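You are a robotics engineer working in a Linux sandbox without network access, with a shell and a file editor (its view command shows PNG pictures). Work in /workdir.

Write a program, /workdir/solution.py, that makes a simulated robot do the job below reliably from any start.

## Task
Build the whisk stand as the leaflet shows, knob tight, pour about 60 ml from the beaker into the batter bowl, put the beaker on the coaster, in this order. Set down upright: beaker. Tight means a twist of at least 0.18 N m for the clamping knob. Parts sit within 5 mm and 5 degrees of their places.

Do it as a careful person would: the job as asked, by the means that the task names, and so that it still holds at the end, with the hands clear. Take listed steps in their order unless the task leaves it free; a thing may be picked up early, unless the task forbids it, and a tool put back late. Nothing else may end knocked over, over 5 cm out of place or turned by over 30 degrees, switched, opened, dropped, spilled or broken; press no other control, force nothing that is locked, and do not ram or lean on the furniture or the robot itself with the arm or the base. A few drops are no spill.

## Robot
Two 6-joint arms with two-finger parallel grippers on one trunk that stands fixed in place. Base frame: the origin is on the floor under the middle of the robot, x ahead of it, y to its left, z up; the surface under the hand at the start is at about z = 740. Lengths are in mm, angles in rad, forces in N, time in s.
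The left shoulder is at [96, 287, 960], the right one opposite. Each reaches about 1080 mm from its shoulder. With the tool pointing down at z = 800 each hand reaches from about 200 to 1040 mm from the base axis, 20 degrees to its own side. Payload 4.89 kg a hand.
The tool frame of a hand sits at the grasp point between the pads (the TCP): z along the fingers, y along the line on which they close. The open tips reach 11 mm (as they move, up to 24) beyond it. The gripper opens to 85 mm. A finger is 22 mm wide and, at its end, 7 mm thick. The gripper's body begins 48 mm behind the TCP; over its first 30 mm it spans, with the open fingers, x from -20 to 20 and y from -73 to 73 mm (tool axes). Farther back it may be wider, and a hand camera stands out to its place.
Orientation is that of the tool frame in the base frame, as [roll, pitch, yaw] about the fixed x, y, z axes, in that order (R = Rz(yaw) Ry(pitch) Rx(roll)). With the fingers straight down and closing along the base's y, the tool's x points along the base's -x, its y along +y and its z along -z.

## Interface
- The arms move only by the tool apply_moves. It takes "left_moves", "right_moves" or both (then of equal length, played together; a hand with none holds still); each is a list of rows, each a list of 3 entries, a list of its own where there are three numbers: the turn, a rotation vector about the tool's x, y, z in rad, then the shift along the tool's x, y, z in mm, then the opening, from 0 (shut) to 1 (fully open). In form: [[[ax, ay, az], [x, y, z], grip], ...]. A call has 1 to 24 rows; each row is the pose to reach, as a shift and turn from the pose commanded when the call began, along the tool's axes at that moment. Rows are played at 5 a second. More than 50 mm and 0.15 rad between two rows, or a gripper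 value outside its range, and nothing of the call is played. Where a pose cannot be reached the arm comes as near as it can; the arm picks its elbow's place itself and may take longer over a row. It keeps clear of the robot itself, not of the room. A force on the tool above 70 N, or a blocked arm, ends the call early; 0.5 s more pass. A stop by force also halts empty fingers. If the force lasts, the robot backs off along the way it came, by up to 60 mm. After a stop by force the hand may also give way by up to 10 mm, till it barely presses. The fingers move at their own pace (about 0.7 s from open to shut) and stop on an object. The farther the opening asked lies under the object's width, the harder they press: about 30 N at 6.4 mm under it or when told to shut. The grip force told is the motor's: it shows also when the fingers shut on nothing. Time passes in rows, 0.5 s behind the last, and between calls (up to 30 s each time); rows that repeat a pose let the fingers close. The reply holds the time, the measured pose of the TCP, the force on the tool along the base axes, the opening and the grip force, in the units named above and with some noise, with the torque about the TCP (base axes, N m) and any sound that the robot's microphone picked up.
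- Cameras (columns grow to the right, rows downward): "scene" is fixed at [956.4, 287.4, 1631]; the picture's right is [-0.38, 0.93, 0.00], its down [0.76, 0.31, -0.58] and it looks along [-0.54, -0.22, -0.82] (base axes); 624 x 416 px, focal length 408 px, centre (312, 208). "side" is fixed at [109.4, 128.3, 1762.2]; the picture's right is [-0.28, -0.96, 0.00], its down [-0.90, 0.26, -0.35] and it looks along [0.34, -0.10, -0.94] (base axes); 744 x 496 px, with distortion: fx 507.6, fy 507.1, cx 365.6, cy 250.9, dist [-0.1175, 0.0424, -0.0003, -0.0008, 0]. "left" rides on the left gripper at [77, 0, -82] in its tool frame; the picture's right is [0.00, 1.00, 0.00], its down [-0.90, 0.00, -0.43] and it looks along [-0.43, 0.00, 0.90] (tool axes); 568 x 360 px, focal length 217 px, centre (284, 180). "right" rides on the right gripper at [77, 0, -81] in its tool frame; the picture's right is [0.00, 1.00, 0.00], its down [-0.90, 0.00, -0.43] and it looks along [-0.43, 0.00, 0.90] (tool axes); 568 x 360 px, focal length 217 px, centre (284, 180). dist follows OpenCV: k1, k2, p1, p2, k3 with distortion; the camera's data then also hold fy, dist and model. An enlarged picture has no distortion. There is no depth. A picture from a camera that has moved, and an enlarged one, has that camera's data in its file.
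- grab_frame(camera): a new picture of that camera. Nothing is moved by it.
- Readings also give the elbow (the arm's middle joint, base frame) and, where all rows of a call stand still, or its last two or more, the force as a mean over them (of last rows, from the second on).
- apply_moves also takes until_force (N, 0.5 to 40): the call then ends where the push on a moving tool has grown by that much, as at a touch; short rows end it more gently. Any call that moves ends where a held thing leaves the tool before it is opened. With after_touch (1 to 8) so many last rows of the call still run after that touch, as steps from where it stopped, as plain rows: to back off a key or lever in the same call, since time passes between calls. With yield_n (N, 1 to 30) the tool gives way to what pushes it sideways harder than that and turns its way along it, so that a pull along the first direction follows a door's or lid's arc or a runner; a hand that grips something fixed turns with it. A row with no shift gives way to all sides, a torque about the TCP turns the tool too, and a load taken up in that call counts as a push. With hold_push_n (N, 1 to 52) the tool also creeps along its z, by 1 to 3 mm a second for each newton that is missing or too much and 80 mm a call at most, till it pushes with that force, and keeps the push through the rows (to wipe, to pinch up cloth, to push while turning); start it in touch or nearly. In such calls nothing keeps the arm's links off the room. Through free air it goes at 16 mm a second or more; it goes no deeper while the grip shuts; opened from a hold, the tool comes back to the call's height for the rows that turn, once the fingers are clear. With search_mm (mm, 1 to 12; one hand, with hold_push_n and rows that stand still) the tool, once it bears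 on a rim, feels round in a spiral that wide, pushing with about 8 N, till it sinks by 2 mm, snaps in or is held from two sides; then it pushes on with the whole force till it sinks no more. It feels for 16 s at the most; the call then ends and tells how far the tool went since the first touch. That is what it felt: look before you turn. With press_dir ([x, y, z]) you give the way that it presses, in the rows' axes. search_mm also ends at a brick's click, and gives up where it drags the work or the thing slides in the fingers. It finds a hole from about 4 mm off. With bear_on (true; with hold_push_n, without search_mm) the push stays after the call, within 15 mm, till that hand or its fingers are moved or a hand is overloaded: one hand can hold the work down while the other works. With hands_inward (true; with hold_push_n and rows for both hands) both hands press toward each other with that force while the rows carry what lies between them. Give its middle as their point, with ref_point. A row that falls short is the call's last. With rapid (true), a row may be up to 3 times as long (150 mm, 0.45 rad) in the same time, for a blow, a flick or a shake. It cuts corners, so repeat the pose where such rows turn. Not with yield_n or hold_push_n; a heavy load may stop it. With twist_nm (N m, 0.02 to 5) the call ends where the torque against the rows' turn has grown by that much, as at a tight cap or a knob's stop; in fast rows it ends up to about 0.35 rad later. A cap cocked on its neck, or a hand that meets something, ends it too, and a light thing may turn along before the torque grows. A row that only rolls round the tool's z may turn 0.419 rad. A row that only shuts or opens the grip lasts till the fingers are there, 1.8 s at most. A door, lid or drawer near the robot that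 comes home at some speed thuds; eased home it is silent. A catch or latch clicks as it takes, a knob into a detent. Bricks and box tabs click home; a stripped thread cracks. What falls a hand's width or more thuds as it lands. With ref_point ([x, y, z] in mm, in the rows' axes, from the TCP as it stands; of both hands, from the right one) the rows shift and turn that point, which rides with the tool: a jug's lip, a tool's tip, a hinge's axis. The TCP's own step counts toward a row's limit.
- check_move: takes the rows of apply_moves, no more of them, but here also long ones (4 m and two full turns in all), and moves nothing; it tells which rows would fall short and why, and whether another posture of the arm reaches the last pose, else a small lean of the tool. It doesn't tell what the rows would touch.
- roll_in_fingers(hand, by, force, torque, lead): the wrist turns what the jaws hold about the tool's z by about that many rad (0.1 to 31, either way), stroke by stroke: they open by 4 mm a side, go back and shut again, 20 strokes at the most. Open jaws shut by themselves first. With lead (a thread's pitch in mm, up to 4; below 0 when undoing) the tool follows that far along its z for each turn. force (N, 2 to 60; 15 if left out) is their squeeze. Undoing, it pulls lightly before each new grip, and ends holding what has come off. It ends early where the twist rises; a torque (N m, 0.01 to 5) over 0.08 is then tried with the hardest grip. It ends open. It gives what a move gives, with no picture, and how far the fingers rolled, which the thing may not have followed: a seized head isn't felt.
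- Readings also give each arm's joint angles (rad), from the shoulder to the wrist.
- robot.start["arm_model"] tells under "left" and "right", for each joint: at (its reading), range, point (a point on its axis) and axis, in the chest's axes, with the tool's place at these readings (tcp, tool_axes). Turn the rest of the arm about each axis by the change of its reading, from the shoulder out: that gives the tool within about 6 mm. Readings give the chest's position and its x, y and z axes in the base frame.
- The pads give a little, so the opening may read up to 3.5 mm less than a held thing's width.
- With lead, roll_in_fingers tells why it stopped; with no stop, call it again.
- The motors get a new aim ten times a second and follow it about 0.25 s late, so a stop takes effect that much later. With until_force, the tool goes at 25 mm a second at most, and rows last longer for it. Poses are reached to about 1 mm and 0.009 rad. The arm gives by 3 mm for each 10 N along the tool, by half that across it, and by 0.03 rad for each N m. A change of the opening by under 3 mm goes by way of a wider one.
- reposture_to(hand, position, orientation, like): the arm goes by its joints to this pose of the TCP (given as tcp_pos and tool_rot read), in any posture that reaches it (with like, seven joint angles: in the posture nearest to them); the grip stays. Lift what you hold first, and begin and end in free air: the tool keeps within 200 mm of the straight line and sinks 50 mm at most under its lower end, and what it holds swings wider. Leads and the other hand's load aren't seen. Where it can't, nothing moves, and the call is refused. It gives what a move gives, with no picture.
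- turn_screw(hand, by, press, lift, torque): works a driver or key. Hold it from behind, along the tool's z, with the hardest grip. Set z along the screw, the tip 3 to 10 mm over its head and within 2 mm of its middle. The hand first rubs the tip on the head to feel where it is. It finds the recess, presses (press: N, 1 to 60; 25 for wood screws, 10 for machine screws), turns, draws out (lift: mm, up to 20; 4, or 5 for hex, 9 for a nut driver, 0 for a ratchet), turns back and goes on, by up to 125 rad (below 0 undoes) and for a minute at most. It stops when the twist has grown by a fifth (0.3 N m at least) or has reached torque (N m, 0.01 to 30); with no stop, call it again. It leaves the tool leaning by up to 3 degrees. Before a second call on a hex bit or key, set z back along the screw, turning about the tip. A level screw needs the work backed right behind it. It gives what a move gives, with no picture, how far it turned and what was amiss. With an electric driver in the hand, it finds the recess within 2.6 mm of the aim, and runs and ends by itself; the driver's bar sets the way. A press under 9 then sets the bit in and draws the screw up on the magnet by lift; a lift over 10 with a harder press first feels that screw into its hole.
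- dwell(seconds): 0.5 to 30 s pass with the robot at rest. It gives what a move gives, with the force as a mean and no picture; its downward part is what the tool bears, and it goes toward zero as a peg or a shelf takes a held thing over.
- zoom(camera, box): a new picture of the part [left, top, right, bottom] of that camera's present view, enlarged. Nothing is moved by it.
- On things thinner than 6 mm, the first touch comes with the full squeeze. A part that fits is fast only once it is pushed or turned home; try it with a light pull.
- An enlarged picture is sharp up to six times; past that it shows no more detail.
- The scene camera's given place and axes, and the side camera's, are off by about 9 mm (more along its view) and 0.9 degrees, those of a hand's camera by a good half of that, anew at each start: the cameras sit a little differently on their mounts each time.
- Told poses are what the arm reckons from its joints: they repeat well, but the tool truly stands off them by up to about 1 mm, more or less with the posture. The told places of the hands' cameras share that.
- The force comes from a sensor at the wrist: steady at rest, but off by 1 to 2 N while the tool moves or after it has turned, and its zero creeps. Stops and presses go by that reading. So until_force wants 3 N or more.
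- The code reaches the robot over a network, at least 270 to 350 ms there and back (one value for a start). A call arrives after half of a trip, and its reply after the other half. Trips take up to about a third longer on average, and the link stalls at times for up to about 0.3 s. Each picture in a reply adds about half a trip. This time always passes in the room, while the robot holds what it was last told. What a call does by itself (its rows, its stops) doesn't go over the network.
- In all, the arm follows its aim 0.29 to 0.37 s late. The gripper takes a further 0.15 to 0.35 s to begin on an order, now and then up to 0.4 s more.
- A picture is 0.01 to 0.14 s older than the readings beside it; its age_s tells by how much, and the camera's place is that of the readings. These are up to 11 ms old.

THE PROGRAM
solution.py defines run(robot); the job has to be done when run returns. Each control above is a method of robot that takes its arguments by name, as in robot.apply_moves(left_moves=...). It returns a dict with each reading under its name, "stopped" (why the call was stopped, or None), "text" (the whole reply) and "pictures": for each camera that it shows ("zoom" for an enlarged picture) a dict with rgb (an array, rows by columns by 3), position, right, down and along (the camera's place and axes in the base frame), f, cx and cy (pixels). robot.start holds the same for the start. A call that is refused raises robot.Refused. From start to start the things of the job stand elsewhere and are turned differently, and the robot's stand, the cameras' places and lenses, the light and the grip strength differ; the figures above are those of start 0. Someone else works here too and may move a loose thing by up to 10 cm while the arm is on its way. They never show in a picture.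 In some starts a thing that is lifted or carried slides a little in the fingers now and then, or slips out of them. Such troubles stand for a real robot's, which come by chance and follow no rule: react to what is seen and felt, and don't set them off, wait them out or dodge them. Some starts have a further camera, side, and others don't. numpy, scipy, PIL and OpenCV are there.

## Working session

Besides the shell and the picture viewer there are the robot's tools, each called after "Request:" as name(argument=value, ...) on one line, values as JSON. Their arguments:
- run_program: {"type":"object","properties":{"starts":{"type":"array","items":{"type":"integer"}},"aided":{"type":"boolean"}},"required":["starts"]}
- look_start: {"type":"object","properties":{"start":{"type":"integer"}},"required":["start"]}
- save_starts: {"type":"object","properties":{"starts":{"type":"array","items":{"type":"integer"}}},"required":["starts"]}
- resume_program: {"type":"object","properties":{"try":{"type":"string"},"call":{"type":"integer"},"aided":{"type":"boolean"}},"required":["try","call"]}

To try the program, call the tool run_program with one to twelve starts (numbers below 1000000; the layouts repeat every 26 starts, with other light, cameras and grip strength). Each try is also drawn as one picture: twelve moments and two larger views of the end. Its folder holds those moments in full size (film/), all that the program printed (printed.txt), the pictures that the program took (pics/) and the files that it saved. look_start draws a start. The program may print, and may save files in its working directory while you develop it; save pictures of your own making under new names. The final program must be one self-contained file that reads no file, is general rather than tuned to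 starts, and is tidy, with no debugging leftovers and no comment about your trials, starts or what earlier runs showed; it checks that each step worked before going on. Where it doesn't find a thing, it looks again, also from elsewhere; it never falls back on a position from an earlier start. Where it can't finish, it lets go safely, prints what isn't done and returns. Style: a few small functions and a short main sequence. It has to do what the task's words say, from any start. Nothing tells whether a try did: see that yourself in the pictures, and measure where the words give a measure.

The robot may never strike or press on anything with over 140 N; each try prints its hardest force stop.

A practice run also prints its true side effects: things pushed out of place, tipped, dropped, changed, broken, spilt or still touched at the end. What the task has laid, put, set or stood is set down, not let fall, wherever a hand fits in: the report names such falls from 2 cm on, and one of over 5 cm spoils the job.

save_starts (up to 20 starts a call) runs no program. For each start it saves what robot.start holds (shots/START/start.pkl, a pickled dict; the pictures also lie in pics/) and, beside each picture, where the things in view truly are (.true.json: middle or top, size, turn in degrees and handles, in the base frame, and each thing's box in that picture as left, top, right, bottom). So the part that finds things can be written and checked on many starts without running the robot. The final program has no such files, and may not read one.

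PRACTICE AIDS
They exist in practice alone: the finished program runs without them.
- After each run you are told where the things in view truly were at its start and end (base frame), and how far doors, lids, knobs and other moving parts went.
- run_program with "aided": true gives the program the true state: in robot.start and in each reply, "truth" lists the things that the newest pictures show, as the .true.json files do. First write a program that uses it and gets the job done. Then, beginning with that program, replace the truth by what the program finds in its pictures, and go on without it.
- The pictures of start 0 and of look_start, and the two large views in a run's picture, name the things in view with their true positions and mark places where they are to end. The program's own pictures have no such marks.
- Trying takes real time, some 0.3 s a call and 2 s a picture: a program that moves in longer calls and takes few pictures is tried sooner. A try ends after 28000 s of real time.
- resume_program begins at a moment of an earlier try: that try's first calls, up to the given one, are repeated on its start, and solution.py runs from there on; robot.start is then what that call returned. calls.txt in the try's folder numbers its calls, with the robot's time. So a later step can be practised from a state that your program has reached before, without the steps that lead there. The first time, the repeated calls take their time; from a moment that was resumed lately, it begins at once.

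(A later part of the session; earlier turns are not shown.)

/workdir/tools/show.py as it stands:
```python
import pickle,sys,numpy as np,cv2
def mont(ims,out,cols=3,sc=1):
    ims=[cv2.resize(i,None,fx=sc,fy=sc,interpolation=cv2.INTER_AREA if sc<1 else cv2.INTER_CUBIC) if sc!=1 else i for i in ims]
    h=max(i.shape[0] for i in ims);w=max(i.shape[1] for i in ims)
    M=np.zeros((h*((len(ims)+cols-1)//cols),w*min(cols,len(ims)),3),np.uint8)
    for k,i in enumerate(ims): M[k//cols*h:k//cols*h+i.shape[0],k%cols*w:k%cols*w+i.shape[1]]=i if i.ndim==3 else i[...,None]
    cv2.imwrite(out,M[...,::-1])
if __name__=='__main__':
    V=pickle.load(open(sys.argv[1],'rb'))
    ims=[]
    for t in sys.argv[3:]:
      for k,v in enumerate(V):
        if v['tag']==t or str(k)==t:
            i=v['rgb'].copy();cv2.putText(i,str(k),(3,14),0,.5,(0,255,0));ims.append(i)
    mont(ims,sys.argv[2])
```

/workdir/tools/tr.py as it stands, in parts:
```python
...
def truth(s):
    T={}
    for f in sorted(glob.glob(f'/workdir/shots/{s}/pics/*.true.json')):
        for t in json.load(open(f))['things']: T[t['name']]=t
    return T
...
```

```bash
cd /workdir && cat src/a_geometry.py src/b_shapes.py src/c_body.py
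```

```text
"""Builds the whisk stand, pours from the beaker into the bowl and sets the beaker on the coaster.

Things are found by fitting their shapes to the pictures of the hand cameras. Lengths are in mm,
angles in rad, and a pose is a 4 x 4 matrix in the base frame.
"""
import functools
import itertools

import cv2
import numpy as np
from scipy.spatial.transform import Rotation

UP = np.array([0.0, 0.0, 1.0])
DOWN = np.diag([-1.0, 1.0, -1.0, 1.0])
inv, norm, rad = np.linalg.inv, np.linalg.norm, np.radians


class Trouble(Exception):
    """A step did not work."""


# ---------------------------------------------------------------- poses

def shift(x=0.0, y=0.0, z=0.0):
    pose = np.eye(4)
    pose[:3, 3] = x, y, z
    return pose


def turn(x=0.0, y=0.0, z=0.0):
    pose = np.eye(4)
    pose[:3, :3] = cv2.Rodrigues(np.array([x, y, z], float))[0]
    return pose


def step(six):
    return shift(*six[:3]) @ turn(*six[3:])


def rotvec(pose):
    return Rotation.from_matrix(pose[:3, :3]).as_rotvec()


def place(pose, points):
    return np.asarray(points) @ pose[:3, :3].T + pose[:3, 3]


def unit(vectors):
    return vectors / (norm(vectors, axis=-1, keepdims=True) + 1e-9)


def angle(a, b):
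    return np.arccos(np.clip(unit(a) @ unit(b), -1, 1))


def upright(pose):
    """The same place and heading, without the lean."""
    axis = unit(np.cross(pose[:3, 2], UP)) * angle(pose[:3, 2], UP)
    return shift(*pose[:3, 3]) @ turn(*axis) @ turn(*rotvec(pose))


def around(count):
    return np.arange(count) * 2 * np.pi / count


def between(a, b, mm, radians):
    """Poses on the straight way from a to b, at most so far apart, without a."""
    way = inv(a) @ b
    six = np.r_[way[:3, 3], rotvec(way)]
    count = int(max(norm(six[:3]) / mm, norm(six[3:]) / radians)) + 1
    return [a @ step(six * (k + 1) / count) for k in range(count)]


# ---------------------------------------------------------------- shapes

PLAIN, YELLOW, WOOD, ORANGE, BROWN, PURPLE, PINK, GREY, DARK = range(-1, 8)


class Solid:
    """An outline of (radius, height) pairs swept round an upright axis at x.

    The sweep follows a circle or, with sides, a polygon, which stretch lengthens along x.
    """
    CELL, BORDER = 0.25, 12

    def __init__(self, outline, colour=PLAIN, sides=0, x=0.0, stretch=0.0, clear=False, drawn=True):
        self.outline = np.array(outline, float)
        self.colour, self.sides, self.x, self.stretch = colour, sides, x, stretch
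        self.clear, self.drawn = clear, drawn
        self.low = self.outline.min(0) - self.BORDER
        self.high = self.outline.max(0) + self.BORDER
        self.table = self.distance_table()
        self.wall, self.slope = self.wall_points()
        self.creases = self.crease_points()

    def distance_table(self):
        outline = np.where(self.outline * [1, np.nan] == 0, -2 * self.BORDER, self.outline)
        inside = np.zeros(((self.high - self.low) / self.CELL + 2).astype(int)[::-1], np.uint8)
        cv2.fillPoly(inside, [np.rint((outline - self.low) / self.CELL).astype(np.int32)], 1)
        outer, inner = (cv2.distanceTransform(part, cv2.DIST_L2, 5) for part in (1 - inside, inside))
        return (outer - np.maximum(inner - 1, 0)).T * self.CELL

    def wall_points(self):
        points, slopes = [], []
        for a, b in itertools.pairwise(self.outline):
            count = int(abs(b[1] - a[1]) / 2.1)
            points += [a + (b - a) * (k + 0.5) / count for k in range(count)]
            slopes += [unit(b - a)] * count
        return np.reshape(points, (-1, 2)), np.reshape(slopes, (-1, 2))

    def corners(self, r, z):
        count = self.sides or int(9 * r ** 0.5 + 0.3)
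        spokes = np.exp(1j * (around(count) + np.pi / count)) * r
        if self.sides:
            spokes = spokes / np.cos(np.pi / count) + np.sign(spokes.real) * self.stretch
        return np.c_[spokes.real + self.x, spokes.imag, np.full(count, z)]

    def crease_points(self):
        """Rows of point and direction along the solid's own edges."""
        rows = []
        for r, z in self.outline[self.outline[:, 0] > 0]:
            loop = self.corners(r, z)
            if not self.sides:
                rows += list(np.c_[loop, unit(np.roll(loop, -1, 0) - np.roll(loop, 1, 0))])
            for a, b in zip(loop[:self.sides], np.roll(loop, -1, 0)):
                count = int(2.1 * norm(b - a) ** 0.5)
                rows += [np.r_[a + (b - a) * t, unit(b - a)] for t in np.linspace(0.1, 0.9, count)]
        for point, slope in zip(self.wall, self.slope) if self.sides else ():
            loop = self.corners(*point)
            rows += list(np.c_[loop, unit(self.corners(*point + slope) - loop)])
        return np.array(rows)

    def skin(self, count=150):
        """Points spread over the surface."""
        a, b = self.outline[:-1], self.outline[1:]
        area = np.r_[0, np.cumsum(norm(b - a, axis=1) * (a + b)[:, 0])]
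        r, z = (np.interp(np.linspace(0, area[-1], count), area, column) for column in self.outline.T)
        bearing = np.arange(count) * 2.4
        if self.sides:
            half = np.pi / self.sides
            r = r / np.cos((bearing + half) % (2 * half) - half)
        x = r * np.cos(bearing) * (1 + self.stretch / self.outline[:, 0].max())
        return np.c_[x + self.x, r * np.sin(bearing), z]

    def edges(self, eye):
        """Creases and, where the solid is round, its limbs as seen from the eye."""
        if self.sides:
            return self.creases
        (r, z), (dr, dz) = self.wall.T, self.slope.T
        towards = complex(eye[0] - self.x, eye[1])
        cosine = (r + dr / dz * (eye[2] - z)) / (abs(towards) + 1e-6)
        rows = [self.creases]
        for sign in (-1, 1):
            spoke = np.exp(1j * (np.angle(towards) + sign * np.arccos(np.clip(cosine, -1, 1))))
            limb = np.c_[r * spoke.real + self.x, r * spoke.imag, z, dr * spoke.real, dr * spoke.imag, dz]
            rows.append(limb[abs(cosine) < 0.95])
        return np.vstack(rows)

    def distance(self, points):
        """Signed distance, a little short off the corners."""
        x, y = abs(points[..., 0] - self.x) - self.stretch, abs(points[..., 1])
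        if self.sides:
            r = np.maximum(x, x * np.cos(2 * np.pi / self.sides) + y * np.sin(2 * np.pi / self.sides))
        else:
            r = np.sqrt(x * x + y * y)
        near_r = np.clip(r, self.low[0], self.high[0])
        near_z = np.clip(points[..., 2], self.low[1], self.high[1])
        beyond = np.sqrt((r - near_r) ** 2 + (points[..., 2] - near_z) ** 2)
        return beyond + self.table[((near_r - self.low[0]) / self.CELL + 0.5).astype(int),
                                   ((near_z - self.low[1]) / self.CELL + 0.5).astype(int)]


def rod(r, bottom, top, colour=PLAIN, **more):
    return Solid([(0, bottom), (r, bottom), (r, top), (0, top)], colour, **more)


def block(length, width, bottom, top, colour=PLAIN, **more):
    return rod(width / 2, bottom, top, colour, sides=4, stretch=(length - width) / 2, **more)


class Thing:
    """A rigid thing; its origin is in its underside, and it looks the same after a turn by 1 / fold."""

    def __init__(self, name, solids, fold=0, leans=(0,)):
        self.name, self.solids, self.fold, self.leans = name, solids, fold, leans
        self.pose = None
        skins = [solid.skin() for solid in solids]
        self.skin = np.vstack(skins)
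        self.colours = np.repeat([solid.colour for solid in solids], [len(skin) for skin in skins])
        self.middle = (self.skin.min(0) + self.skin.max(0)) / 2
        self.radius = norm(self.skin - self.middle, axis=1).max()

    @property
    def centre(self):
        return place(self.pose, self.middle)

    def distance(self, pose, points, opaque=False):
        local = place(inv(pose), points)
        result = np.full(local.shape[:-1], np.inf)
        for solid in self.solids:
            if not (opaque and solid.clear):
                result = np.minimum(result, solid.distance(local))
        return result

    def others(self):
        return [thing for thing in THINGS if thing is not self and thing.pose is not None]

    def shows(self, pose, points, eye):
        """Which of its points neither this thing nor another one hides from the eye."""
        rays = points + unit(eye - points) * np.geomspace(1.5, 130, 18)[:, None, None]
        middle = place(pose, self.middle)
        shown = self.distance(pose, rays, opaque=True).min(0) > -0.3
        for other in self.others():
            sight = middle + unit(eye - middle) * np.arange(0, 160, 20)[:, None]
            if other is not BOARD and other.distance(other.pose, sight, opaque=True).min() < self.radius:
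                shown[shown] = other.distance(other.pose, rays[:, shown], opaque=True).min(0) > -0.5
        return shown

    def edges(self, pose, eye):
        """Points and directions of the edges that the eye sees."""
        rows = np.vstack([solid.edges(place(inv(pose), eye)) for solid in self.solids if solid.drawn])
        points, directions = place(pose, rows[:, :3]), rows[:, 3:] @ pose[:3, :3].T
        shown = self.shows(pose, points, eye)
        return points[shown], directions[shown]


def spigot(z):
    return Solid([(0, z), (11, z), (11, z + 9.2), (9, z + 12), (0, z + 12)])


TABLE_Z = 740.0
SOCKET_X, SEAT_X, RING_X = 87.0, -38.4, -108.2
ANY_LEAN = (0, 14, 28, 90)

BOARD = Thing("board", [block(740, 320, 0, 8, YELLOW)], fold=2)
LEAFLET = Thing("leaflet", [block(420, 300, 0, 2, GREY)], fold=2, leans=(60,))
REST = Thing("column rest", [block(120, 60, 0, 36, WOOD)], fold=2)
HOLDER = Thing("whisk holder", [
    Solid([(0, 0), (36, 3.6), (26.6, 3.6), (26.6, 130), (22.9, 130), (22.9, 3.6), (0, 3.6)], WOOD, clear=True)])
COASTER = Thing("coaster", [rod(45, 0, 8, BROWN)], leans=(0, 10))
FOOT = Thing("foot", [
    block(234, 149.5, 0, 15, GREY),
    Solid([(10.2, 15), (18.9, 15), (18.9, 51.7), (12.2, 51.7), (10.2, 49.7), (10.2, 15)], GREY, 4, SOCKET_X),
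    Solid([(47.6, 15), (56, 15), (56, 19.6), (47.6, 18)], DARK, x=SEAT_X)], fold=1)
COLUMN = Thing("column", [
    block(19.8, 19.8, 0, 115), block(29.6, 29.6, 115, 119.7, GREY),
    block(13.5, 13.5, 119.7, 137, GREY), rod(3.6, 137, 150)], fold=4, leans=(0, 87))
BOWL = Thing("bowl", [
    Solid([(74, 75.5), (70.8, 75.5)], DARK, clear=True),
    Solid([(0, 0), (28, 0), (45, 6), (58, 18), (66, 32), (71, 50), (74, 75), (70.8, 75), (68, 50), (63, 33),
           (55, 20), (43, 9), (27, 4), (0, 4)], clear=True, drawn=False)], leans=(0, 5))
ARM = Thing("holder arm", [
    Solid([(7.3, 0), (16.9, 0), (16.9, 19.7), (8.8, 19.7), (7.3, 18.2), (7.3, 0)], ORANGE, 4),
    Solid([(21.5, 0), (28.9, 0), (28.9, 19.7), (23, 19.7), (21.5, 18.2)], ORANGE, x=RING_X),
    block(66, 24, 2, 18, ORANGE, x=-49)], fold=1, leans=(0, 9))
KNOB = Thing("knob", [
    rod(11, 0, 11, DARK),
    Solid([(0, 11), (15.2, 11), (15.2, 22.8), (13.5, 25), (0, 25)], DARK, 6)], fold=6, leans=(0, 5))
WHISK = Thing("whisk", [
    Solid([(0, 0), (10, 3), (16, 10), (18, 18), (15.5, 32), (2.5, 69.5), (0, 69.5)], clear=True, drawn=False),
    rod(6.3, 69.7, 91.7, GREY),
    Solid([(0, 91.7), (8.7, 91.7), (20.6, 103.7), (20.6, 122), (25.9, 122), (25.9, 142), (23.9, 144), (0, 144)], DARK),
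    spigot(144)], leans=range(0, 106, 12))
MOTOR = Thing("motor", [
    rod(24.2, 0, 35.4, DARK), Solid([(0, 35.4), (24.4, 35.4), (23.7, 66), (0, 66)]),
    Solid([(0, 66), (23.2, 66), (22.5, 100), (0, 100)], DARK), spigot(100)], leans=(0, 10, 90))
BATTERY = Thing("battery", [
    Solid([(0, 0), (23.3, 0), (23.3, 38.3), (21, 43.2), (0, 43.2)], PURPLE)], leans=ANY_LEAN)
BEAKER = Thing("beaker", [
    Solid([(24.3, 1), (27.4, 85)], clear=True), Solid([(27.4, 85), (24.9, 85)], DARK, clear=True),
    Solid([(0, 0), (24.3, 0), (27.4, 85), (0, 85)], clear=True, drawn=False),
    rod(15, 5, 30, PINK, clear=True, drawn=False)], leans=(0, 9))

THINGS = [BOARD, FOOT, LEAFLET, COASTER, REST, BOWL, BEAKER, BATTERY, ARM, MOTOR, WHISK, KNOB, COLUMN, HOLDER]


# ---------------------------------------------------------------- the robot's own shape

def tip_z(opening):
    """How far the finger tips reach beyond the TCP."""
    return np.sqrt(57.2 ** 2 - (opening / 2 - 4.9) ** 2) - 32.4


def gripper_blocks(opening):
    """Corners of the parts of the gripper that its own camera sees."""
    y, tip = opening / 2, tip_z(opening)
    pad = [(y - 1, tip + 1.5), (y + 9, tip + 1.5), (y + 15, tip - 8), (y + 15, tip - 40), (y - 1, tip - 40)]
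    joint = [(y - 1, tip - 36), (y + 15, tip - 36), (y + 34, tip - 44), (74, -85), (y - 1, tip - 50)]
    knuckle = [(y - 2, tip - 48), (y + 12, tip - 50), (50, -85), (5, -77)]
    palm = [(0, -46), (17, -46), (45, -85), (0, -85)]
    return [[(x, side * y, z) for y, z in outline for x in (-half, half)]
            for outline, half in ((pad, 12.5), (joint, 16), (knuckle, 21), (palm, 18)) for side in (-1, 1)]


@functools.cache
def gripper_balls(opening):
    """Balls (x, y, z, radius) that fill the gripper; the first PAD_BALLS of them are the fingers."""
    y, tip = opening / 2, tip_z(opening)
    balls = [(x, y + 3.5, tip - back, 3.5) for x in (-7.5, 0, 7.5) for back in (3.5, 11, 18.5, 26, 34)]
    balls += [(x, y + 8, tip - back, 5.5) for x in (-3, 3) for back in (11, 21, 31)]
    balls += [(x, y + out, tip - back, 6.5) for x in (-8, 8) for out, back in ((7, 44), (16, 49), (25, 51))]
    balls += [(x, 13 + t * (y - 6), -77 + t * (tip + 33), 6.5) for x in (-12, 0, 12) for t in (0.3, 0.6)]
    balls += [(0, 63 + t * (y - 38), -78 + t * (tip + 27), 13) for t in (0, 0.35, 0.7)]
    balls += [(0, 8, -62, 14), (0, 25, -84, 21)]
    balls = [(x, side * y, z, r) for x, y, z, r in balls for side in (-1, 1)]
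    balls += [(0, 0, z, 42) for z in (-130, -165, -200, -240, -275)]
    return np.array(balls + [(-43, 0, -101, 27), (80, 0, -98, 30), (55, 0, -115, 16)])
```

```bash
cd /workdir && cat src/d_vision.py src/e_search.py
```

```text
# ---------------------------------------------------------------- pictures

# Least and most log(red / green), log(green / blue) and lightness, from YELLOW to DARK.
COLOUR_RANGES = np.float32([
    (0.00, 0.35, 0.55, 9.00, 0.45, 9.00), (0.06, 0.30, 0.12, 0.58, 0.50, 9.00),
    (0.31, 0.90, 0.26, 0.95, 0.30, 9.00), (0.16, 0.50, 0.00, 0.36, 0.20, 0.78),
    (0.15, 9.00, -9.0, -0.33, 0.10, 9.00), (0.20, 0.70, -0.35, 0.20, 0.55, 9.00),
    (-0.12, 0.13, -0.12, 0.15, 0.45, 9.00), (-0.20, 0.24, -0.33, 0.22, -9.0, 0.62)])

# How far a fit may shift and turn a pose.
FLAT = (30, 30, 5, 0.002, 0.002, 0.3)
FREE = (30, 30, 30, 0.2, 0.2, 0.3)


class View:
    """A picture of a hand's camera, whose told place is corrected by that hand's mount."""

    def __init__(self, picture, hand):
        axes = np.column_stack([picture[key] for key in ("right", "down", "along")])
        self.told = shift(*picture["position"]) @ turn(*rotvec(axes))
        self.hand, self.f = hand, picture["f"]
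        self.centre = np.array([picture["cx"], picture["cy"]]) - 0.5
        self.rgb = cv2.GaussianBlur(np.asarray(picture["rgb"], np.float32), (0, 0), 0.7)
        self.free = np.zeros(self.rgb.shape[:2], np.uint8)
        self.free[3:-3, 3:-3] = 1
        for corners in gripper_blocks(hand.opening):
            pixels = self.project(place(hand.pose, corners))[0]
            cv2.fillConvexPoly(self.free, cv2.convexHull(pixels.astype(np.int32)), 0)

    @property
    def pose(self):
        return self.told @ self.hand.mount

    def project(self, points):
        local = place(inv(self.pose), points)
        depth = np.maximum(local[..., 2], 5)
        return local[..., :2] * self.f / depth[..., None] + self.centre, depth

    def colours(self):
        """How well each pixel fits each colour, from 0 to 1."""
        r, g, b = np.moveaxis(np.log(self.rgb + 15), 2, 0)
        light = self.rgb.max(2) / np.percentile(self.rgb[..., 0], 88)
        shades = np.dstack([r - g, g - b, light])[:, :, None]
        inside = np.minimum(shades - COLOUR_RANGES[:, ::2], COLOUR_RANGES[:, 1::2] - shades).min(3)
        return np.clip(0.5 + inside / 0.12, 0, 1)


def sample(image, pixels):
    flat = np.asarray(pixels, np.float32).reshape(len(pixels), -1, 2)
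    return cv2.remap(image, flat, None, cv2.INTER_LINEAR).reshape(pixels.shape[:-1] + image.shape[2:])


def match_edges(view, points, directions, reach):
    """Seeks the picture's edge within reach of each edge point.

    Gives the points in view, the way across each edge, the gap along it, the mm per pixel there and
    how clear the edge is (0 to 1).
    """
    pixels, depth = view.project(points)
    seen = sample(view.free, pixels) > 0
    if not seen.any():
        return points[:0], points[:0], depth[:0], depth[:0], depth[:0]
    points, pixels, scale = points[seen], pixels[seen], depth[seen] / view.f
    across = unit(np.cross(directions[seen], points - view.pose[:3, 3]))
    normal = across @ view.pose[:3, :2]
    scale, normal = scale * norm(normal, axis=1), unit(normal)
    stride = np.maximum(reach / scale / 8, 0.6)
    ticks = np.arange(-10, 11)
    lines = pixels[:, None] + (normal * stride[:, None])[:, None] * ticks[:, None]
    aside = (normal[:, ::-1] * [1, -1] * np.maximum(0.7 / scale, 1)[:, None])[:, None]
    a, b, c = (sample(view.rgb, lines + k * aside) for k in (-1, 0, 1))
    line = (a + b + c) / 3
    jump = norm(line[:, 2:] - line[:, :-2], axis=2) / np.minimum(stride, 1.5)[:, None]
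    jump *= sample(view.free, lines[:, 1:-1]) > 0
    before, peak, after = jump[:, :-2], jump[:, 1:-1], jump[:, 2:]
    gap = ticks[2:-2] + np.clip(0.5 * (after - before) / np.maximum(2 * peak - before - after, 1e-3), -1, 1)
    gap *= (stride * scale)[:, None]
    strength = np.maximum(peak - norm(a - c, axis=2)[:, 2:-2], 0) / (line[:, 2:-2].mean(2) + 60)
    clear = (peak >= np.maximum(before, after)) * strength ** 2 / (strength ** 2 + 0.07 ** 2)
    spread = np.maximum(0.6 * reach, scale)[:, None]
    best = np.arange(len(points)), np.argmax(clear * np.exp(-0.5 * (gap / spread) ** 2), axis=1)
    return points, across, gap[best], scale, clear[best]


def edge_rows(thing, pose, view, reach):
    """Each edge point's line of action (6 numbers about the base origin), its gap and its weight."""
    points, across, gap, scale, clear = match_edges(view, *thing.edges(pose, view.pose[:3, 3]), reach)
    return np.c_[across, np.cross(points, across)], gap, np.hypot(0.5 * scale, 0.2 * reach), clear


def in_frame(lines, frame):
    """How a small step in that frame moves each edge point across its edge."""
    across, moment = lines[:, :3], lines[:, 3:] - np.cross(frame[:3, 3], lines[:, :3])
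    return np.c_[across @ frame[:3, :3], moment @ frame[:3, :3]]


def solve(rows, gap, noise, clear, slack, so_far):
    """The robust least squares step; slack tells how far each unknown is expected to go in all."""
    change = np.zeros(len(slack))
    for width in (4, 2.5, 1.5, 1.5):
        weight = 0.1 * clear / noise ** 2 / (1 + ((gap - rows @ change) / noise / width) ** 2) ** 2
        change = np.linalg.solve(rows.T * weight @ rows + np.diag(slack ** -2.0),
                                 rows.T @ (weight * gap) - so_far / slack ** 2)
    return change


def fit(thing, pose, views, slack, reaches, frame=None):
    """Moves the pose until the thing's edges lie on those of the pictures."""
    frame = shift(*place(pose, thing.middle)) if frame is None else frame
    local, so_far = inv(frame) @ pose, np.zeros(6)
    for reach in reaches:
        lines, *rest = map(np.concatenate, zip(*(edge_rows(thing, frame @ local, view, reach) for view in views)))
        change = solve(in_frame(lines, frame), *rest, np.array(slack), so_far)
        frame, so_far = frame @ step(change), so_far + change
    return frame @ local


def calibrate(hands, things, views, reaches):
    """Fits the cameras' mounts together with the poses of things that lie flat."""
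    unknowns = [*hands, *things]
    slack = np.r_[np.tile([6, 6, 6, 0.01, 0.01, 0.01], len(hands)), np.tile(FLAT, len(things))]
    for reach in reaches:
        found = []
        for thing, view in itertools.product(things, views):
            lines, *rest = edge_rows(thing, thing.pose, view, reach)
            rows = np.zeros((len(lines), len(unknowns), 6))
            rows[:, unknowns.index(thing)] = in_frame(lines, thing.pose)
            rows[:, unknowns.index(view.hand)] = -in_frame(lines, view.pose)
            found.append((rows.reshape(len(lines), len(slack)), *rest))
        change = solve(*map(np.concatenate, zip(*found)), slack, 0 * slack).reshape(-1, 6)
        for hand, six in zip(hands, change):
            hand.mount = hand.mount @ step(six)
        for thing, six in zip(things, change[len(hands):]):
            thing.pose = thing.pose @ step(six)


# ---------------------------------------------------------------- finding things

class Cues:
    """For each cell of the space over the table, the colours and level edges that the views agree on."""
    CELL, BEARINGS = 4.0, 8

    def __init__(self, views, low=(130, -700, TABLE_Z), high=(1170, 640, TABLE_Z + 190)):
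        self.low = np.array(low, float)
        xs, ys, zs = (np.arange(a, b, self.CELL) for a, b in zip(low, high))
        self.shape = len(zs), len(ys), len(xs)
        layers = [self.layers(view, (self.low + high) / 2) for view in views]
        self.cells = np.stack([self.level(views, layers, z) for z in zs], axis=1).reshape(-1, np.prod(self.shape))

    def layers(self, view, middle):
        blur = 0.3 * self.CELL * view.f / norm(middle - view.pose[:3, 3])
        stack = np.dstack([np.log(view.rgb + 50), view.free, view.colours]).astype(np.float32)
        return [cv2.GaussianBlur(stack[..., k:k + 4], (0, 0), blur) for k in (0, 4, 8)]

    def level(self, views, layers, z):
        plane = np.array([[self.CELL, 0, self.low[0]], [0, self.CELL, self.low[1]], [0, 0, z], [0, 0, 1]])
        count, total = 0.7, 0
        for view, images in zip(views, layers):
            lens = np.array([[view.f, 0, view.centre[0]], [0, view.f, view.centre[1]], [0, 0, 1]])
            warp = lens @ inv(view.pose)[:3] @ plane
            flat = [channel for image in images for channel in cv2.split(cv2.warpPerspective(
                image, warp, self.shape[:0:-1], flags=cv2.WARP_INVERSE_MAP | cv2.INTER_LINEAR))]
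            seen = cv2.erode(np.float32(flat[3] > 0.99), None)
            dx, dy = (np.array([cv2.Sobel(c, -1, k, 1 - k) for c in flat[:3]]) for k in (1, 0))
            xx, yy, xy = (dx * dx).sum(0), (dy * dy).sum(0), (dx * dy).sum(0)
            energy = xx + yy + 0.15
            total = total + seen * np.array([(yy - xx) / energy, -2 * xy / energy, *flat[4:]])
            count = count + seen
        edges = [total[0] * np.cos(double) + total[1] * np.sin(double) for double in around(self.BEARINGS)]
        return np.rint(np.clip(np.array([*total[2:], *edges]) / count, 0, 1) * 7).astype(np.uint8)

    def best_places(self, thing, attitude, rise):
        """The best scores and poses of the thing in that attitude, with its lowest point up to rise."""
        corner = place(attitude, thing.skin).min(0)
        pose, eye = shift(*-corner) @ attitude, UP * 1e5
        points, directions = thing.edges(pose, eye)
        bearing = np.rint(np.arctan2(directions[:, 1], directions[:, 0]) / np.pi * self.BEARINGS) % self.BEARINGS
        edges = np.c_[points / self.CELL, bearing + len(COLOUR_RANGES)][abs(directions[:, 2]) < 0.9]
        skin = place(pose, thing.skin)
        skin = np.c_[skin / self.CELL, thing.colours][thing.shows(pose, skin, eye) & (thing.colours != PLAIN)]
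        groups = [[edges[::2], edges[1::2]], [skin[skin[:, 3] == colour] for colour in set(skin[:, 3])]]
        size = (int(rise / self.CELL) + 1) * self.shape[1] * self.shape[2]
        edge, colour = (sum(self.votes(group, size) // len(kind) for group in kind) for kind in groups)
        score = cv2.multiply(edge, np.uint8(colour // 2 + 40), dtype=cv2.CV_16U).reshape(-1, *self.shape[1:])
        for _ in range(3):
            z, y, x = np.unravel_index(score.argmax(), score.shape)
            yield int(score[z, y, x]), shift(*self.low + self.CELL * np.array([x, y, z])) @ pose
            score[:, max(y - 6, 0):y + 7, max(x - 6, 0):x + 7] = 0

    def votes(self, marks, size):
        """For each shift of the marks (cell and cue), the sum of the cues under 36 of them."""
        marks = np.rint(marks[marks[:, 2] < self.shape[0]]).astype(int)
        total = np.zeros(size, np.uint8)
        for x, y, z, cue in marks[np.arange(36) * len(marks) // 36] if len(marks) else ():
            cells = self.cells[cue, max((z * self.shape[1] + y) * self.shape[2] + x, 0):][:size]
            total[:len(cells)] += cells
        return total


def attitudes(thing):
    """The ways in which the thing may stand, lean or lie."""
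    count = int(2 * np.pi * thing.radius / 10) + 1
    for lean in rad(thing.leans):
        if lean > 1:
            yield from (turn(z=heading) @ turn(x=lean) for heading in around(count))
        elif not thing.fold:
            yield from (turn(z=heading) @ turn(x=lean) for heading in around(int(count * np.sin(lean)) + 1))
        elif lean == 0:
            yield from (turn(z=heading / thing.fold) for heading in around(count // thing.fold + 2))


def likeness(thing, pose, views):
    """How well the views show the thing's edges and colours at that pose, from 0 to 1."""
    edges, colours = [np.zeros(20)], [np.zeros(3)]
    for view in views:
        eye = view.pose[:3, 3]
        _, _, gap, scale, clear = match_edges(view, *thing.edges(pose, eye), 1.5)
        edges.append(clear * np.exp(-0.5 * gap ** 2 / (0.6 + 0.3 * scale ** 2)))
        skin = place(pose, thing.skin)
        pixels = view.project(skin)[0]
        seen = (sample(view.free, pixels) > 0) & thing.shows(pose, skin, eye) & (thing.colours != PLAIN)
        columns, rows = np.rint(pixels[seen]).astype(int).T
        colours.append(view.colours[rows, columns, thing.colours[seen]])
    return np.concatenate(edges).mean() * min(1, 0.3 + np.concatenate(colours).mean())


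def overlaps(thing, pose):
    skin = place(pose, thing.skin)
    return any(np.mean(other.distance(other.pose, skin) < -1) > 0.12 for other in thing.others())


def search(thing, views, cues, rise):
    """The likeness and the pose of the best match for the thing."""
    found = [hit for attitude in attitudes(thing) for hit in cues.best_places(thing, attitude, rise)]
    ends = thing.middle + thing.radius * np.array([UP, -UP, (thing.fold == 1, 0, 0)])
    guesses = []
    for _, pose in sorted(found, key=lambda hit: -hit[0]):
        if all(norm(place(pose, ends) - place(guess, ends), axis=1).max() > 22 for guess in guesses):
            guesses += [] if overlaps(thing, pose) else [pose]
        if len(guesses) == 4:
            break
    poses = [fit(thing, guess, views, FREE if any(thing.leans) else FLAT, (7, 5, 3, 2)) for guess in guesses]
    return max([(0, None)] + [(likeness(thing, pose, views), pose) for pose in poses], key=lambda hit: hit[0])
```

```bash
cd /workdir && cat tools/dev.py tools/tr.py tmp/t1.py tmp/survey.py
```

```text
import os
os.environ['OPENBLAS_NUM_THREADS']='1'
import sys,pickle,time,glob,types
sys.path.insert(0,'/workdir/tools')
for _f in sorted(glob.glob('/workdir/src/[a-y]_*.py')): exec(compile(open(_f).read(),_f,'exec'))
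from show import mont
from tr import truth
np.set_printoptions(precision=2,suppress=True,linewidth=200)
class FakeHand:
    def __init__(s,n): s.name=n;s.mount=np.eye(4)
def six(T): return np.r_[T[:3,3],np.degrees(rotvec(T))]
def draw(view,pairs,sc=2,crop=False,col=(0,255,0)):
    im=cv2.resize(np.clip(view.rgb,0,255).astype(np.uint8),None,fx=sc,fy=sc,interpolation=cv2.INTER_CUBIC)
    A=[]
    for th,pose in pairs:
        if pose is None: continue
        p,_=view.project(th.edges(pose,view.pose[:3,3])[0]);p=(p+.5)*sc-.5;A.append(p)
        for u,v in np.rint(p).astype(int):
            if 0<=u<im.shape[1]-1 and 0<=v<im.shape[0]-1: im[v:v+1+(sc>1.5),u:u+1+(sc>1.5)]=col
    if crop:
        A=np.vstack(A);lo=np.maximum(A.min(0)-15,0).astype(int);hi=np.maximum((A.max(0)+15).astype(int),lo+5)
        im=im[lo[1]:hi[1],lo[0]:hi[0]]
        if im.size==0: im=np.zeros((5,5,3),np.uint8)
    return im
NAMES={'board':'yellow backdrop board','leaflet':'whisk stand leaflet','column rest':'column rest','whisk holder':'whisk holder','coaster':'coaster','foot':'whisk stand foot','column':'steel column','bowl':'batter bowl','holder arm':'holder arm','knob':'clamping knob','whisk':'geared whisk','motor':'blender motor','battery':'battery pack','beaker':'beaker'}
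def mkviews(P,H):
    V=[]
    for p in P:
        h=H[p['cam']];h.pose=p['tool'];h.opening=p.get('opening',85);V.append(View(p,h))
    return V
import json,glob,pickle,sys,collections
def truth(s):
    T={}
    for f in sorted(glob.glob(f'/workdir/shots/{s}/pics/*.true.json')):
        for t in json.load(open(f))['things']: T[t['name']]=t
    return T
if __name__=='__main__':
  A=collections.defaultdict(list)
  for s in range(20):
    for n,t in truth(s).items(): A[n].append((s,t))
  for n in A:
    print(n)
    for s,t in A[n]: print('  ',s,[int(x) for x in t.get('centre',[])],[int(x) for x in t.get('size',[])],t.get('yaw'),t.get('tilt'),[int(x) for x in t.get('foot_top_z',[])])
exec(open('/workdir/tools/dev.py').read())
cv2.setNumThreads(1)
for s in sys.argv[1:]:
    P=pickle.load(open(sorted(glob.glob(f'runs/00[57]_start{s}/views.pkl'))[0],'rb'))[:12]
    H={h:FakeHand(h) for h in('right','left')};V=mkviews(P,H);T=truth(s)
    for t in THINGS:t.pose=None
    t0=time.time();c=Cues(V,high=(1170,640,TABLE_Z+70));t1=time.time()
    BOARD.pose=search(BOARD,V,c,0)[1]
    calibrate(list(H.values()),[BOARD],V,(25,15,10,6))
    FOOT.pose=search(FOOT,V,c,8)[1]
    calibrate(list(H.values()),[BOARD,FOOT],V,(10,6,4,3,2));t2=time.time()
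    V=mkviews(P,H);c=Cues(V);print(s,six(H['right'].mount),six(H['left'].mount),round(t1-t0,1),round(t2-t1,1),round(time.time()-t2,1))
    for t in THINGS[1:]:
        t0=time.time();sc,t.pose=search(t,V,c,60 if t in(WHISK,KNOB) else 12);g=T.get(NAMES[t.name])
        print('  %-13s %.2f'%(t.name,sc),t.centre-g['centre'] if g else t.centre,'tilt %.1f'%np.degrees(angle(t.pose[:3,2],UP)),g and g['tilt'],'%.1fs'%(time.time()-t0))
    mont([draw(v,[(t,t.pose) for t in THINGS],1.5) for v in (V[0],V[1],V[3],V[9])],'tmp/a.png',2)
import numpy as np, pickle, time
from scipy.spatial.transform import Rotation as Rot
DOWN=np.diag([-1.,1,-1]); SIDE={'left':1,'right':-1}
def frame(R=np.eye(3),p=(0,0,0)):
    T=np.eye(4);T[:3,:3]=R;T[:3,3]=p;return T
def pose(r,h): return frame(Rot.from_euler('xyz',r[h+'_tool_rot']).as_matrix(),r[h+'_tcp_pos'])
def angles(h,T):
    s=SIDE[h];W=T[:3,3]-242*T[:3,2]-[60,420*s,960]
    psi=np.arctan2(W[1],W[0])+s*np.arcsin(134/np.hypot(*W[:2]))
    return np.r_[psi,(Rot.from_euler('z',-psi)*Rot.from_matrix(T[:3,:3]@DOWN)).as_euler('YXZ')]
def orient(a): return (Rot.from_euler('z',a[0])*Rot.from_euler('YXZ',a[1:])).as_matrix()@DOWN
def run(robot):
    t0=time.time();print('t0',t0)
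    cur={h:pose(robot.start,h) for h in SIDE}
    views=[]
    def move(h,T):
        a,b=angles(h,cur[h]),angles(h,T)
        n=int(max(np.linalg.norm(np.r_[abs(a-b)[0]+abs(a-b)[3],(a-b)[1:3]])/.135,np.linalg.norm(T[:3,3]-cur[h][:3,3])/45))+1
        P=[frame(orient(a+(b-a)*k/n),cur[h][:3,3]+(T[:3,3]-cur[h][:3,3])*k/n) for k in range(1,n+1)]+[T]
        for i in range(0,len(P),20):
            Ds=[np.linalg.inv(cur[h])@p for p in P[i:i+20]]
            r=robot.apply_moves(**{h+'_moves':[[Rot.from_matrix(D[:3,:3]).as_rotvec().tolist(),D[:3,3].tolist(),1] for D in Ds]})
            cur[h]=P[i:i+20][-1]
        print('move',n,r['clock'],r['stopped'],np.round(pose(r,h)[:3,3]-T[:3,3],1),np.round(b,2),r[h+'_joint angles'])
        return r
    def at(h,x,y,z,yaw,tilt):
        s=SIDE[h];R=Rot.from_euler('ZY',[-s*yaw,-tilt],degrees=True).as_matrix()@DOWN
        return frame(R,np.array([x,s*y,z])-R@[77,0,-81])
    move('left',at('left',330,560,1230,0,0))
    for h in ('right','left'):
        for v in [(300,40,1200,0,5),(520,30,1190,-90,-15),(720,200,1220,-140,5),(680,330,1220,0,-15),(540,500,1200,90,10),(360,300,1200,20,-20)]:
            r=move(h,at(h,*v))
            p=dict(robot.grab_frame(camera=h)['pictures'][h]);p.update(tag='wide',cam=h,tool=pose(r,h),cmd=cur[h]);views.append(p)
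        move(h,at(h,330,560,1230,0,0))
    pickle.dump(views,open('views.pkl','wb'))
    print('t',time.time()-t0)
    print(' '*3000)
```

View /workdir/start0/pics/000_scene.png

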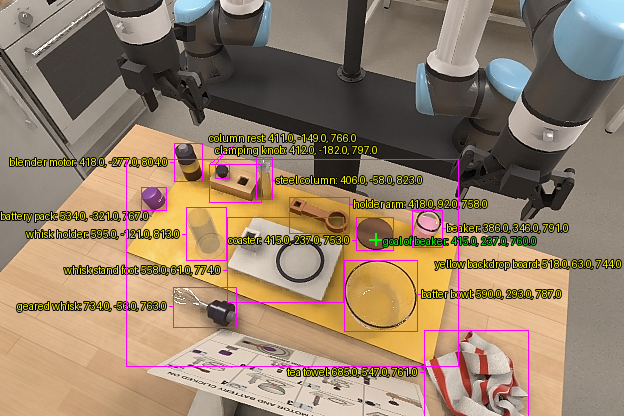

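View /workdir/tmp/a.png

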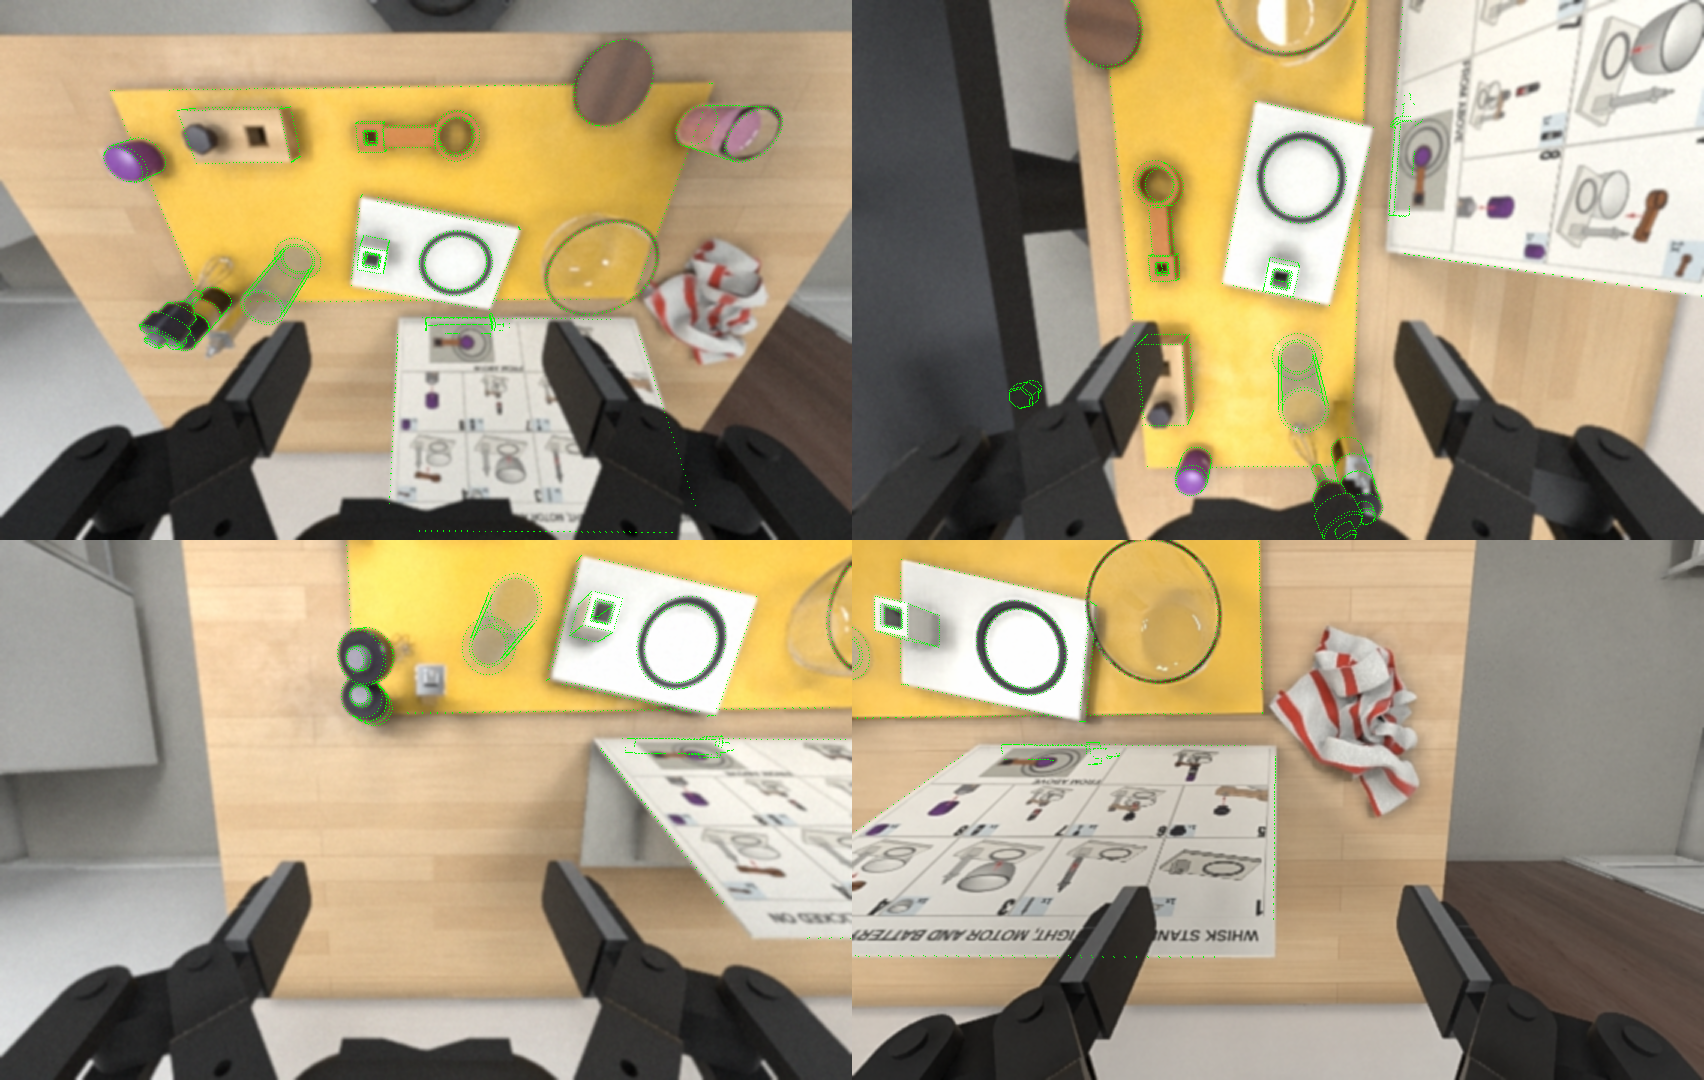

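```bash
cd /workdir && python3 -c "
import sys;sys.path.insert(0,'tools')
from tr import truth
import json
for n,t in truth(3).items(): print(json.dumps(t))
"; cat tools/show.py tools/dims.py
```

```text
{"name": "whisk stand foot", "centre": [541.0, -33.0, 774.0], "size": [235.0, 150.0, 52.0], "yaw": -102.0, "tilt": 0, "foot_top_z": [748.0, 800.0], "box": [309, 142, 438, 244]}
{"name": "steel column", "centre": [612.0, -325.0, 823.0], "size": [30.0, 30.0, 150.0], "yaw": 89.0, "tilt": 0, "foot_top_z": [748.0, 898.0], "box": [509, 156, 538, 187]}
{"name": "batter bowl", "centre": [528.0, 196.0, 786.0], "size": [148.0, 148.0, 76.0], "yaw": -90.0, "tilt": 0, "foot_top_z": [748.0, 824.0], "box": [224, 137, 298, 210]}
{"name": "holder arm", "centre": [365.0, -51.0, 758.0], "size": [154.0, 58.0, 20.0], "yaw": -90.0, "tilt": 0, "foot_top_z": [748.0, 768.0], "box": [331, 257, 409, 289]}
{"name": "geared whisk", "centre": [572.0, -376.0, 819.0], "size": [52.0, 52.0, 156.0], "yaw": -77.0, "tilt": 25, "foot_top_z": [733.0, 905.0], "box": [521, 165, 577, 218]}
{"name": "clamping knob", "centre": [362.0, -304.0, 796.0], "size": [33.0, 29.0, 25.0], "yaw": -90.0, "tilt": 0, "foot_top_z": [784.0, 809.0], "box": [488, 284, 506, 302]}
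{"name": "blender motor", "centre": [626.0, -400.0, 804.0], "size": [49.0, 49.0, 112.0], "yaw": 81.0, "tilt": 0, "foot_top_z": [748.0, 860.0], "box": [537, 155, 576, 191]}
{"name": "battery pack", "centre": [393.0, -420.0, 769.0], "size": [47.0, 47.0, 43.0], "yaw": 103.0, "tilt": 0, "foot_top_z": [748.0, 791.0], "box": [536, 276, 564, 301]}
{"name": "beaker", "centre": [354.0, 304.0, 791.0], "size": [55.0, 54.0, 85.0], "yaw": 117.0, "tilt": 0, "foot_top_z": [748.0, 833.0], "box": [174, 233, 212, 266]}
{"name": "coaster", "centre": [309.0, 184.0, 752.0], "size": [90.0, 90.0, 8.0], "yaw": -13.0, "tilt": 0, "foot_top_z": [748.0, 756.0], "box": [230, 263, 275, 307]}
{"name": "whisk holder", "centre": [547.0, -244.0, 813.0], "size": [72.0, 72.0, 130.0], "yaw": -90.0, "tilt": 0, "foot_top_z": [748.0, 878.0], "box": [456, 174, 500, 222]}
{"name": "column rest", "centre": [362.0, -271.0, 766.0], "size": [120.0, 60.0, 36.0], "yaw": -90.0, "tilt": 0, "foot_top_z": [748.0, 784.0], "box": [444, 273, 510, 312]}
import pickle,sys,numpy as np,cv2
def mont(ims,out,cols=3,sc=1):
    ims=[cv2.resize(i,None,fx=sc,fy=sc,interpolation=cv2.INTER_AREA if sc<1 else cv2.INTER_CUBIC) if sc!=1 else i for i in ims]
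    h=max(i.shape[0] for i in ims);w=max(i.shape[1] for i in ims)
    M=np.zeros((h*((len(ims)+cols-1)//cols),w*min(cols,len(ims)),3),np.uint8)
    for k,i in enumerate(ims): M[k//cols*h:k//cols*h+i.shape[0],k%cols*w:k%cols*w+i.shape[1]]=i if i.ndim==3 else i[...,None]
    cv2.imwrite(out,M[...,::-1])
if __name__=='__main__':
    V=pickle.load(open(sys.argv[1],'rb'))
    ims=[]
    for t in sys.argv[3:]:
      for k,v in enumerate(V):
        if v['tag']==t or str(k)==t:
            i=v['rgb'].copy();cv2.putText(i,str(k),(3,14),0,.5,(0,255,0));ims.append(i)
    mont(ims,sys.argv[2])
def refine_dims(build,par,cases,reaches=(3,2,1.5,1,1,.7,.7,.7),fixed=(),slack=FREE):
    """cases: list of [pose, views]"""
    keys=[k for k in par if k not in fixed]
    for reach in reaches:
        th=Thing('x',build(types.SimpleNamespace(**par)))
        dt=Solid.distance_table;Solid.distance_table=lambda s:None
        alt=[build(types.SimpleNamespace(**{**par,k:par[k]+1e-5})) for k in keys];Solid.distance_table=dt
        F=[]
        for ci,(pose,views) in enumerate(cases):
          for v in views:
            eye=place(inv(pose),v.pose[:3,3])
            E=lambda S:np.vstack([s.edges(eye) for s in S if s.drawn])
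            rows=E(th.solids);D=[]
            for a in alt:
                e=E(a);D.append((e-rows)[:,:3]/1e-5 if e.shape==rows.shape else rows[:,:3]*0)
            D=np.stack(D,1)
            rays=rows[:,:3]+unit(eye-rows[:,:3])*np.geomspace(1.5,130,18)[:,None,None]
            ok=th.distance(rays,True).min(0)>-.3
            pts=place(pose,rows[:,:3]);ok&=sample(v.free,v.project(pts)[0])>0
            if not ok.any():continue
            p,ac,gap,sc,cl=match_edges(v,pts[ok],rows[ok,3:]@pose[:3,:3].T,reach)
            J=np.zeros((len(p),len(cases),6));J[:,ci]=in_frame(np.c_[ac,np.cross(p,ac)],pose)
            F.append((np.c_[J.reshape(len(p),-1),np.einsum('nkj,nj->nk',D[ok],ac@pose[:3,:3])],gap,np.hypot(.5*sc,.2*reach),cl))
        sl=np.r_[np.tile(slack,len(cases)),np.ones(len(keys))*1.5];A=list(map(np.concatenate,zip(*F)))
        ch=solve(*A,sl,0*sl)
        for ci,c in enumerate(cases): c[0]=c[0]@step(ch[6*ci:6*ci+6])
        for k,c in zip(keys,ch[6*len(cases):]): par[k]+=c
    print({k:round(float(x),1) for k,x in par.items()},'med gap',np.median(abs(A[1][A[3]>.5])).round(2))
    for c in cases: print('   ',six(c[0]))
    return Thing('x',build(types.SimpleNamespace(**par)))
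def fitsize(im,w=420,h=330):
    s=min(w/im.shape[1],h/im.shape[0]);return cv2.resize(im,None,fx=s,fy=s,interpolation=cv2.INTER_AREA)
```

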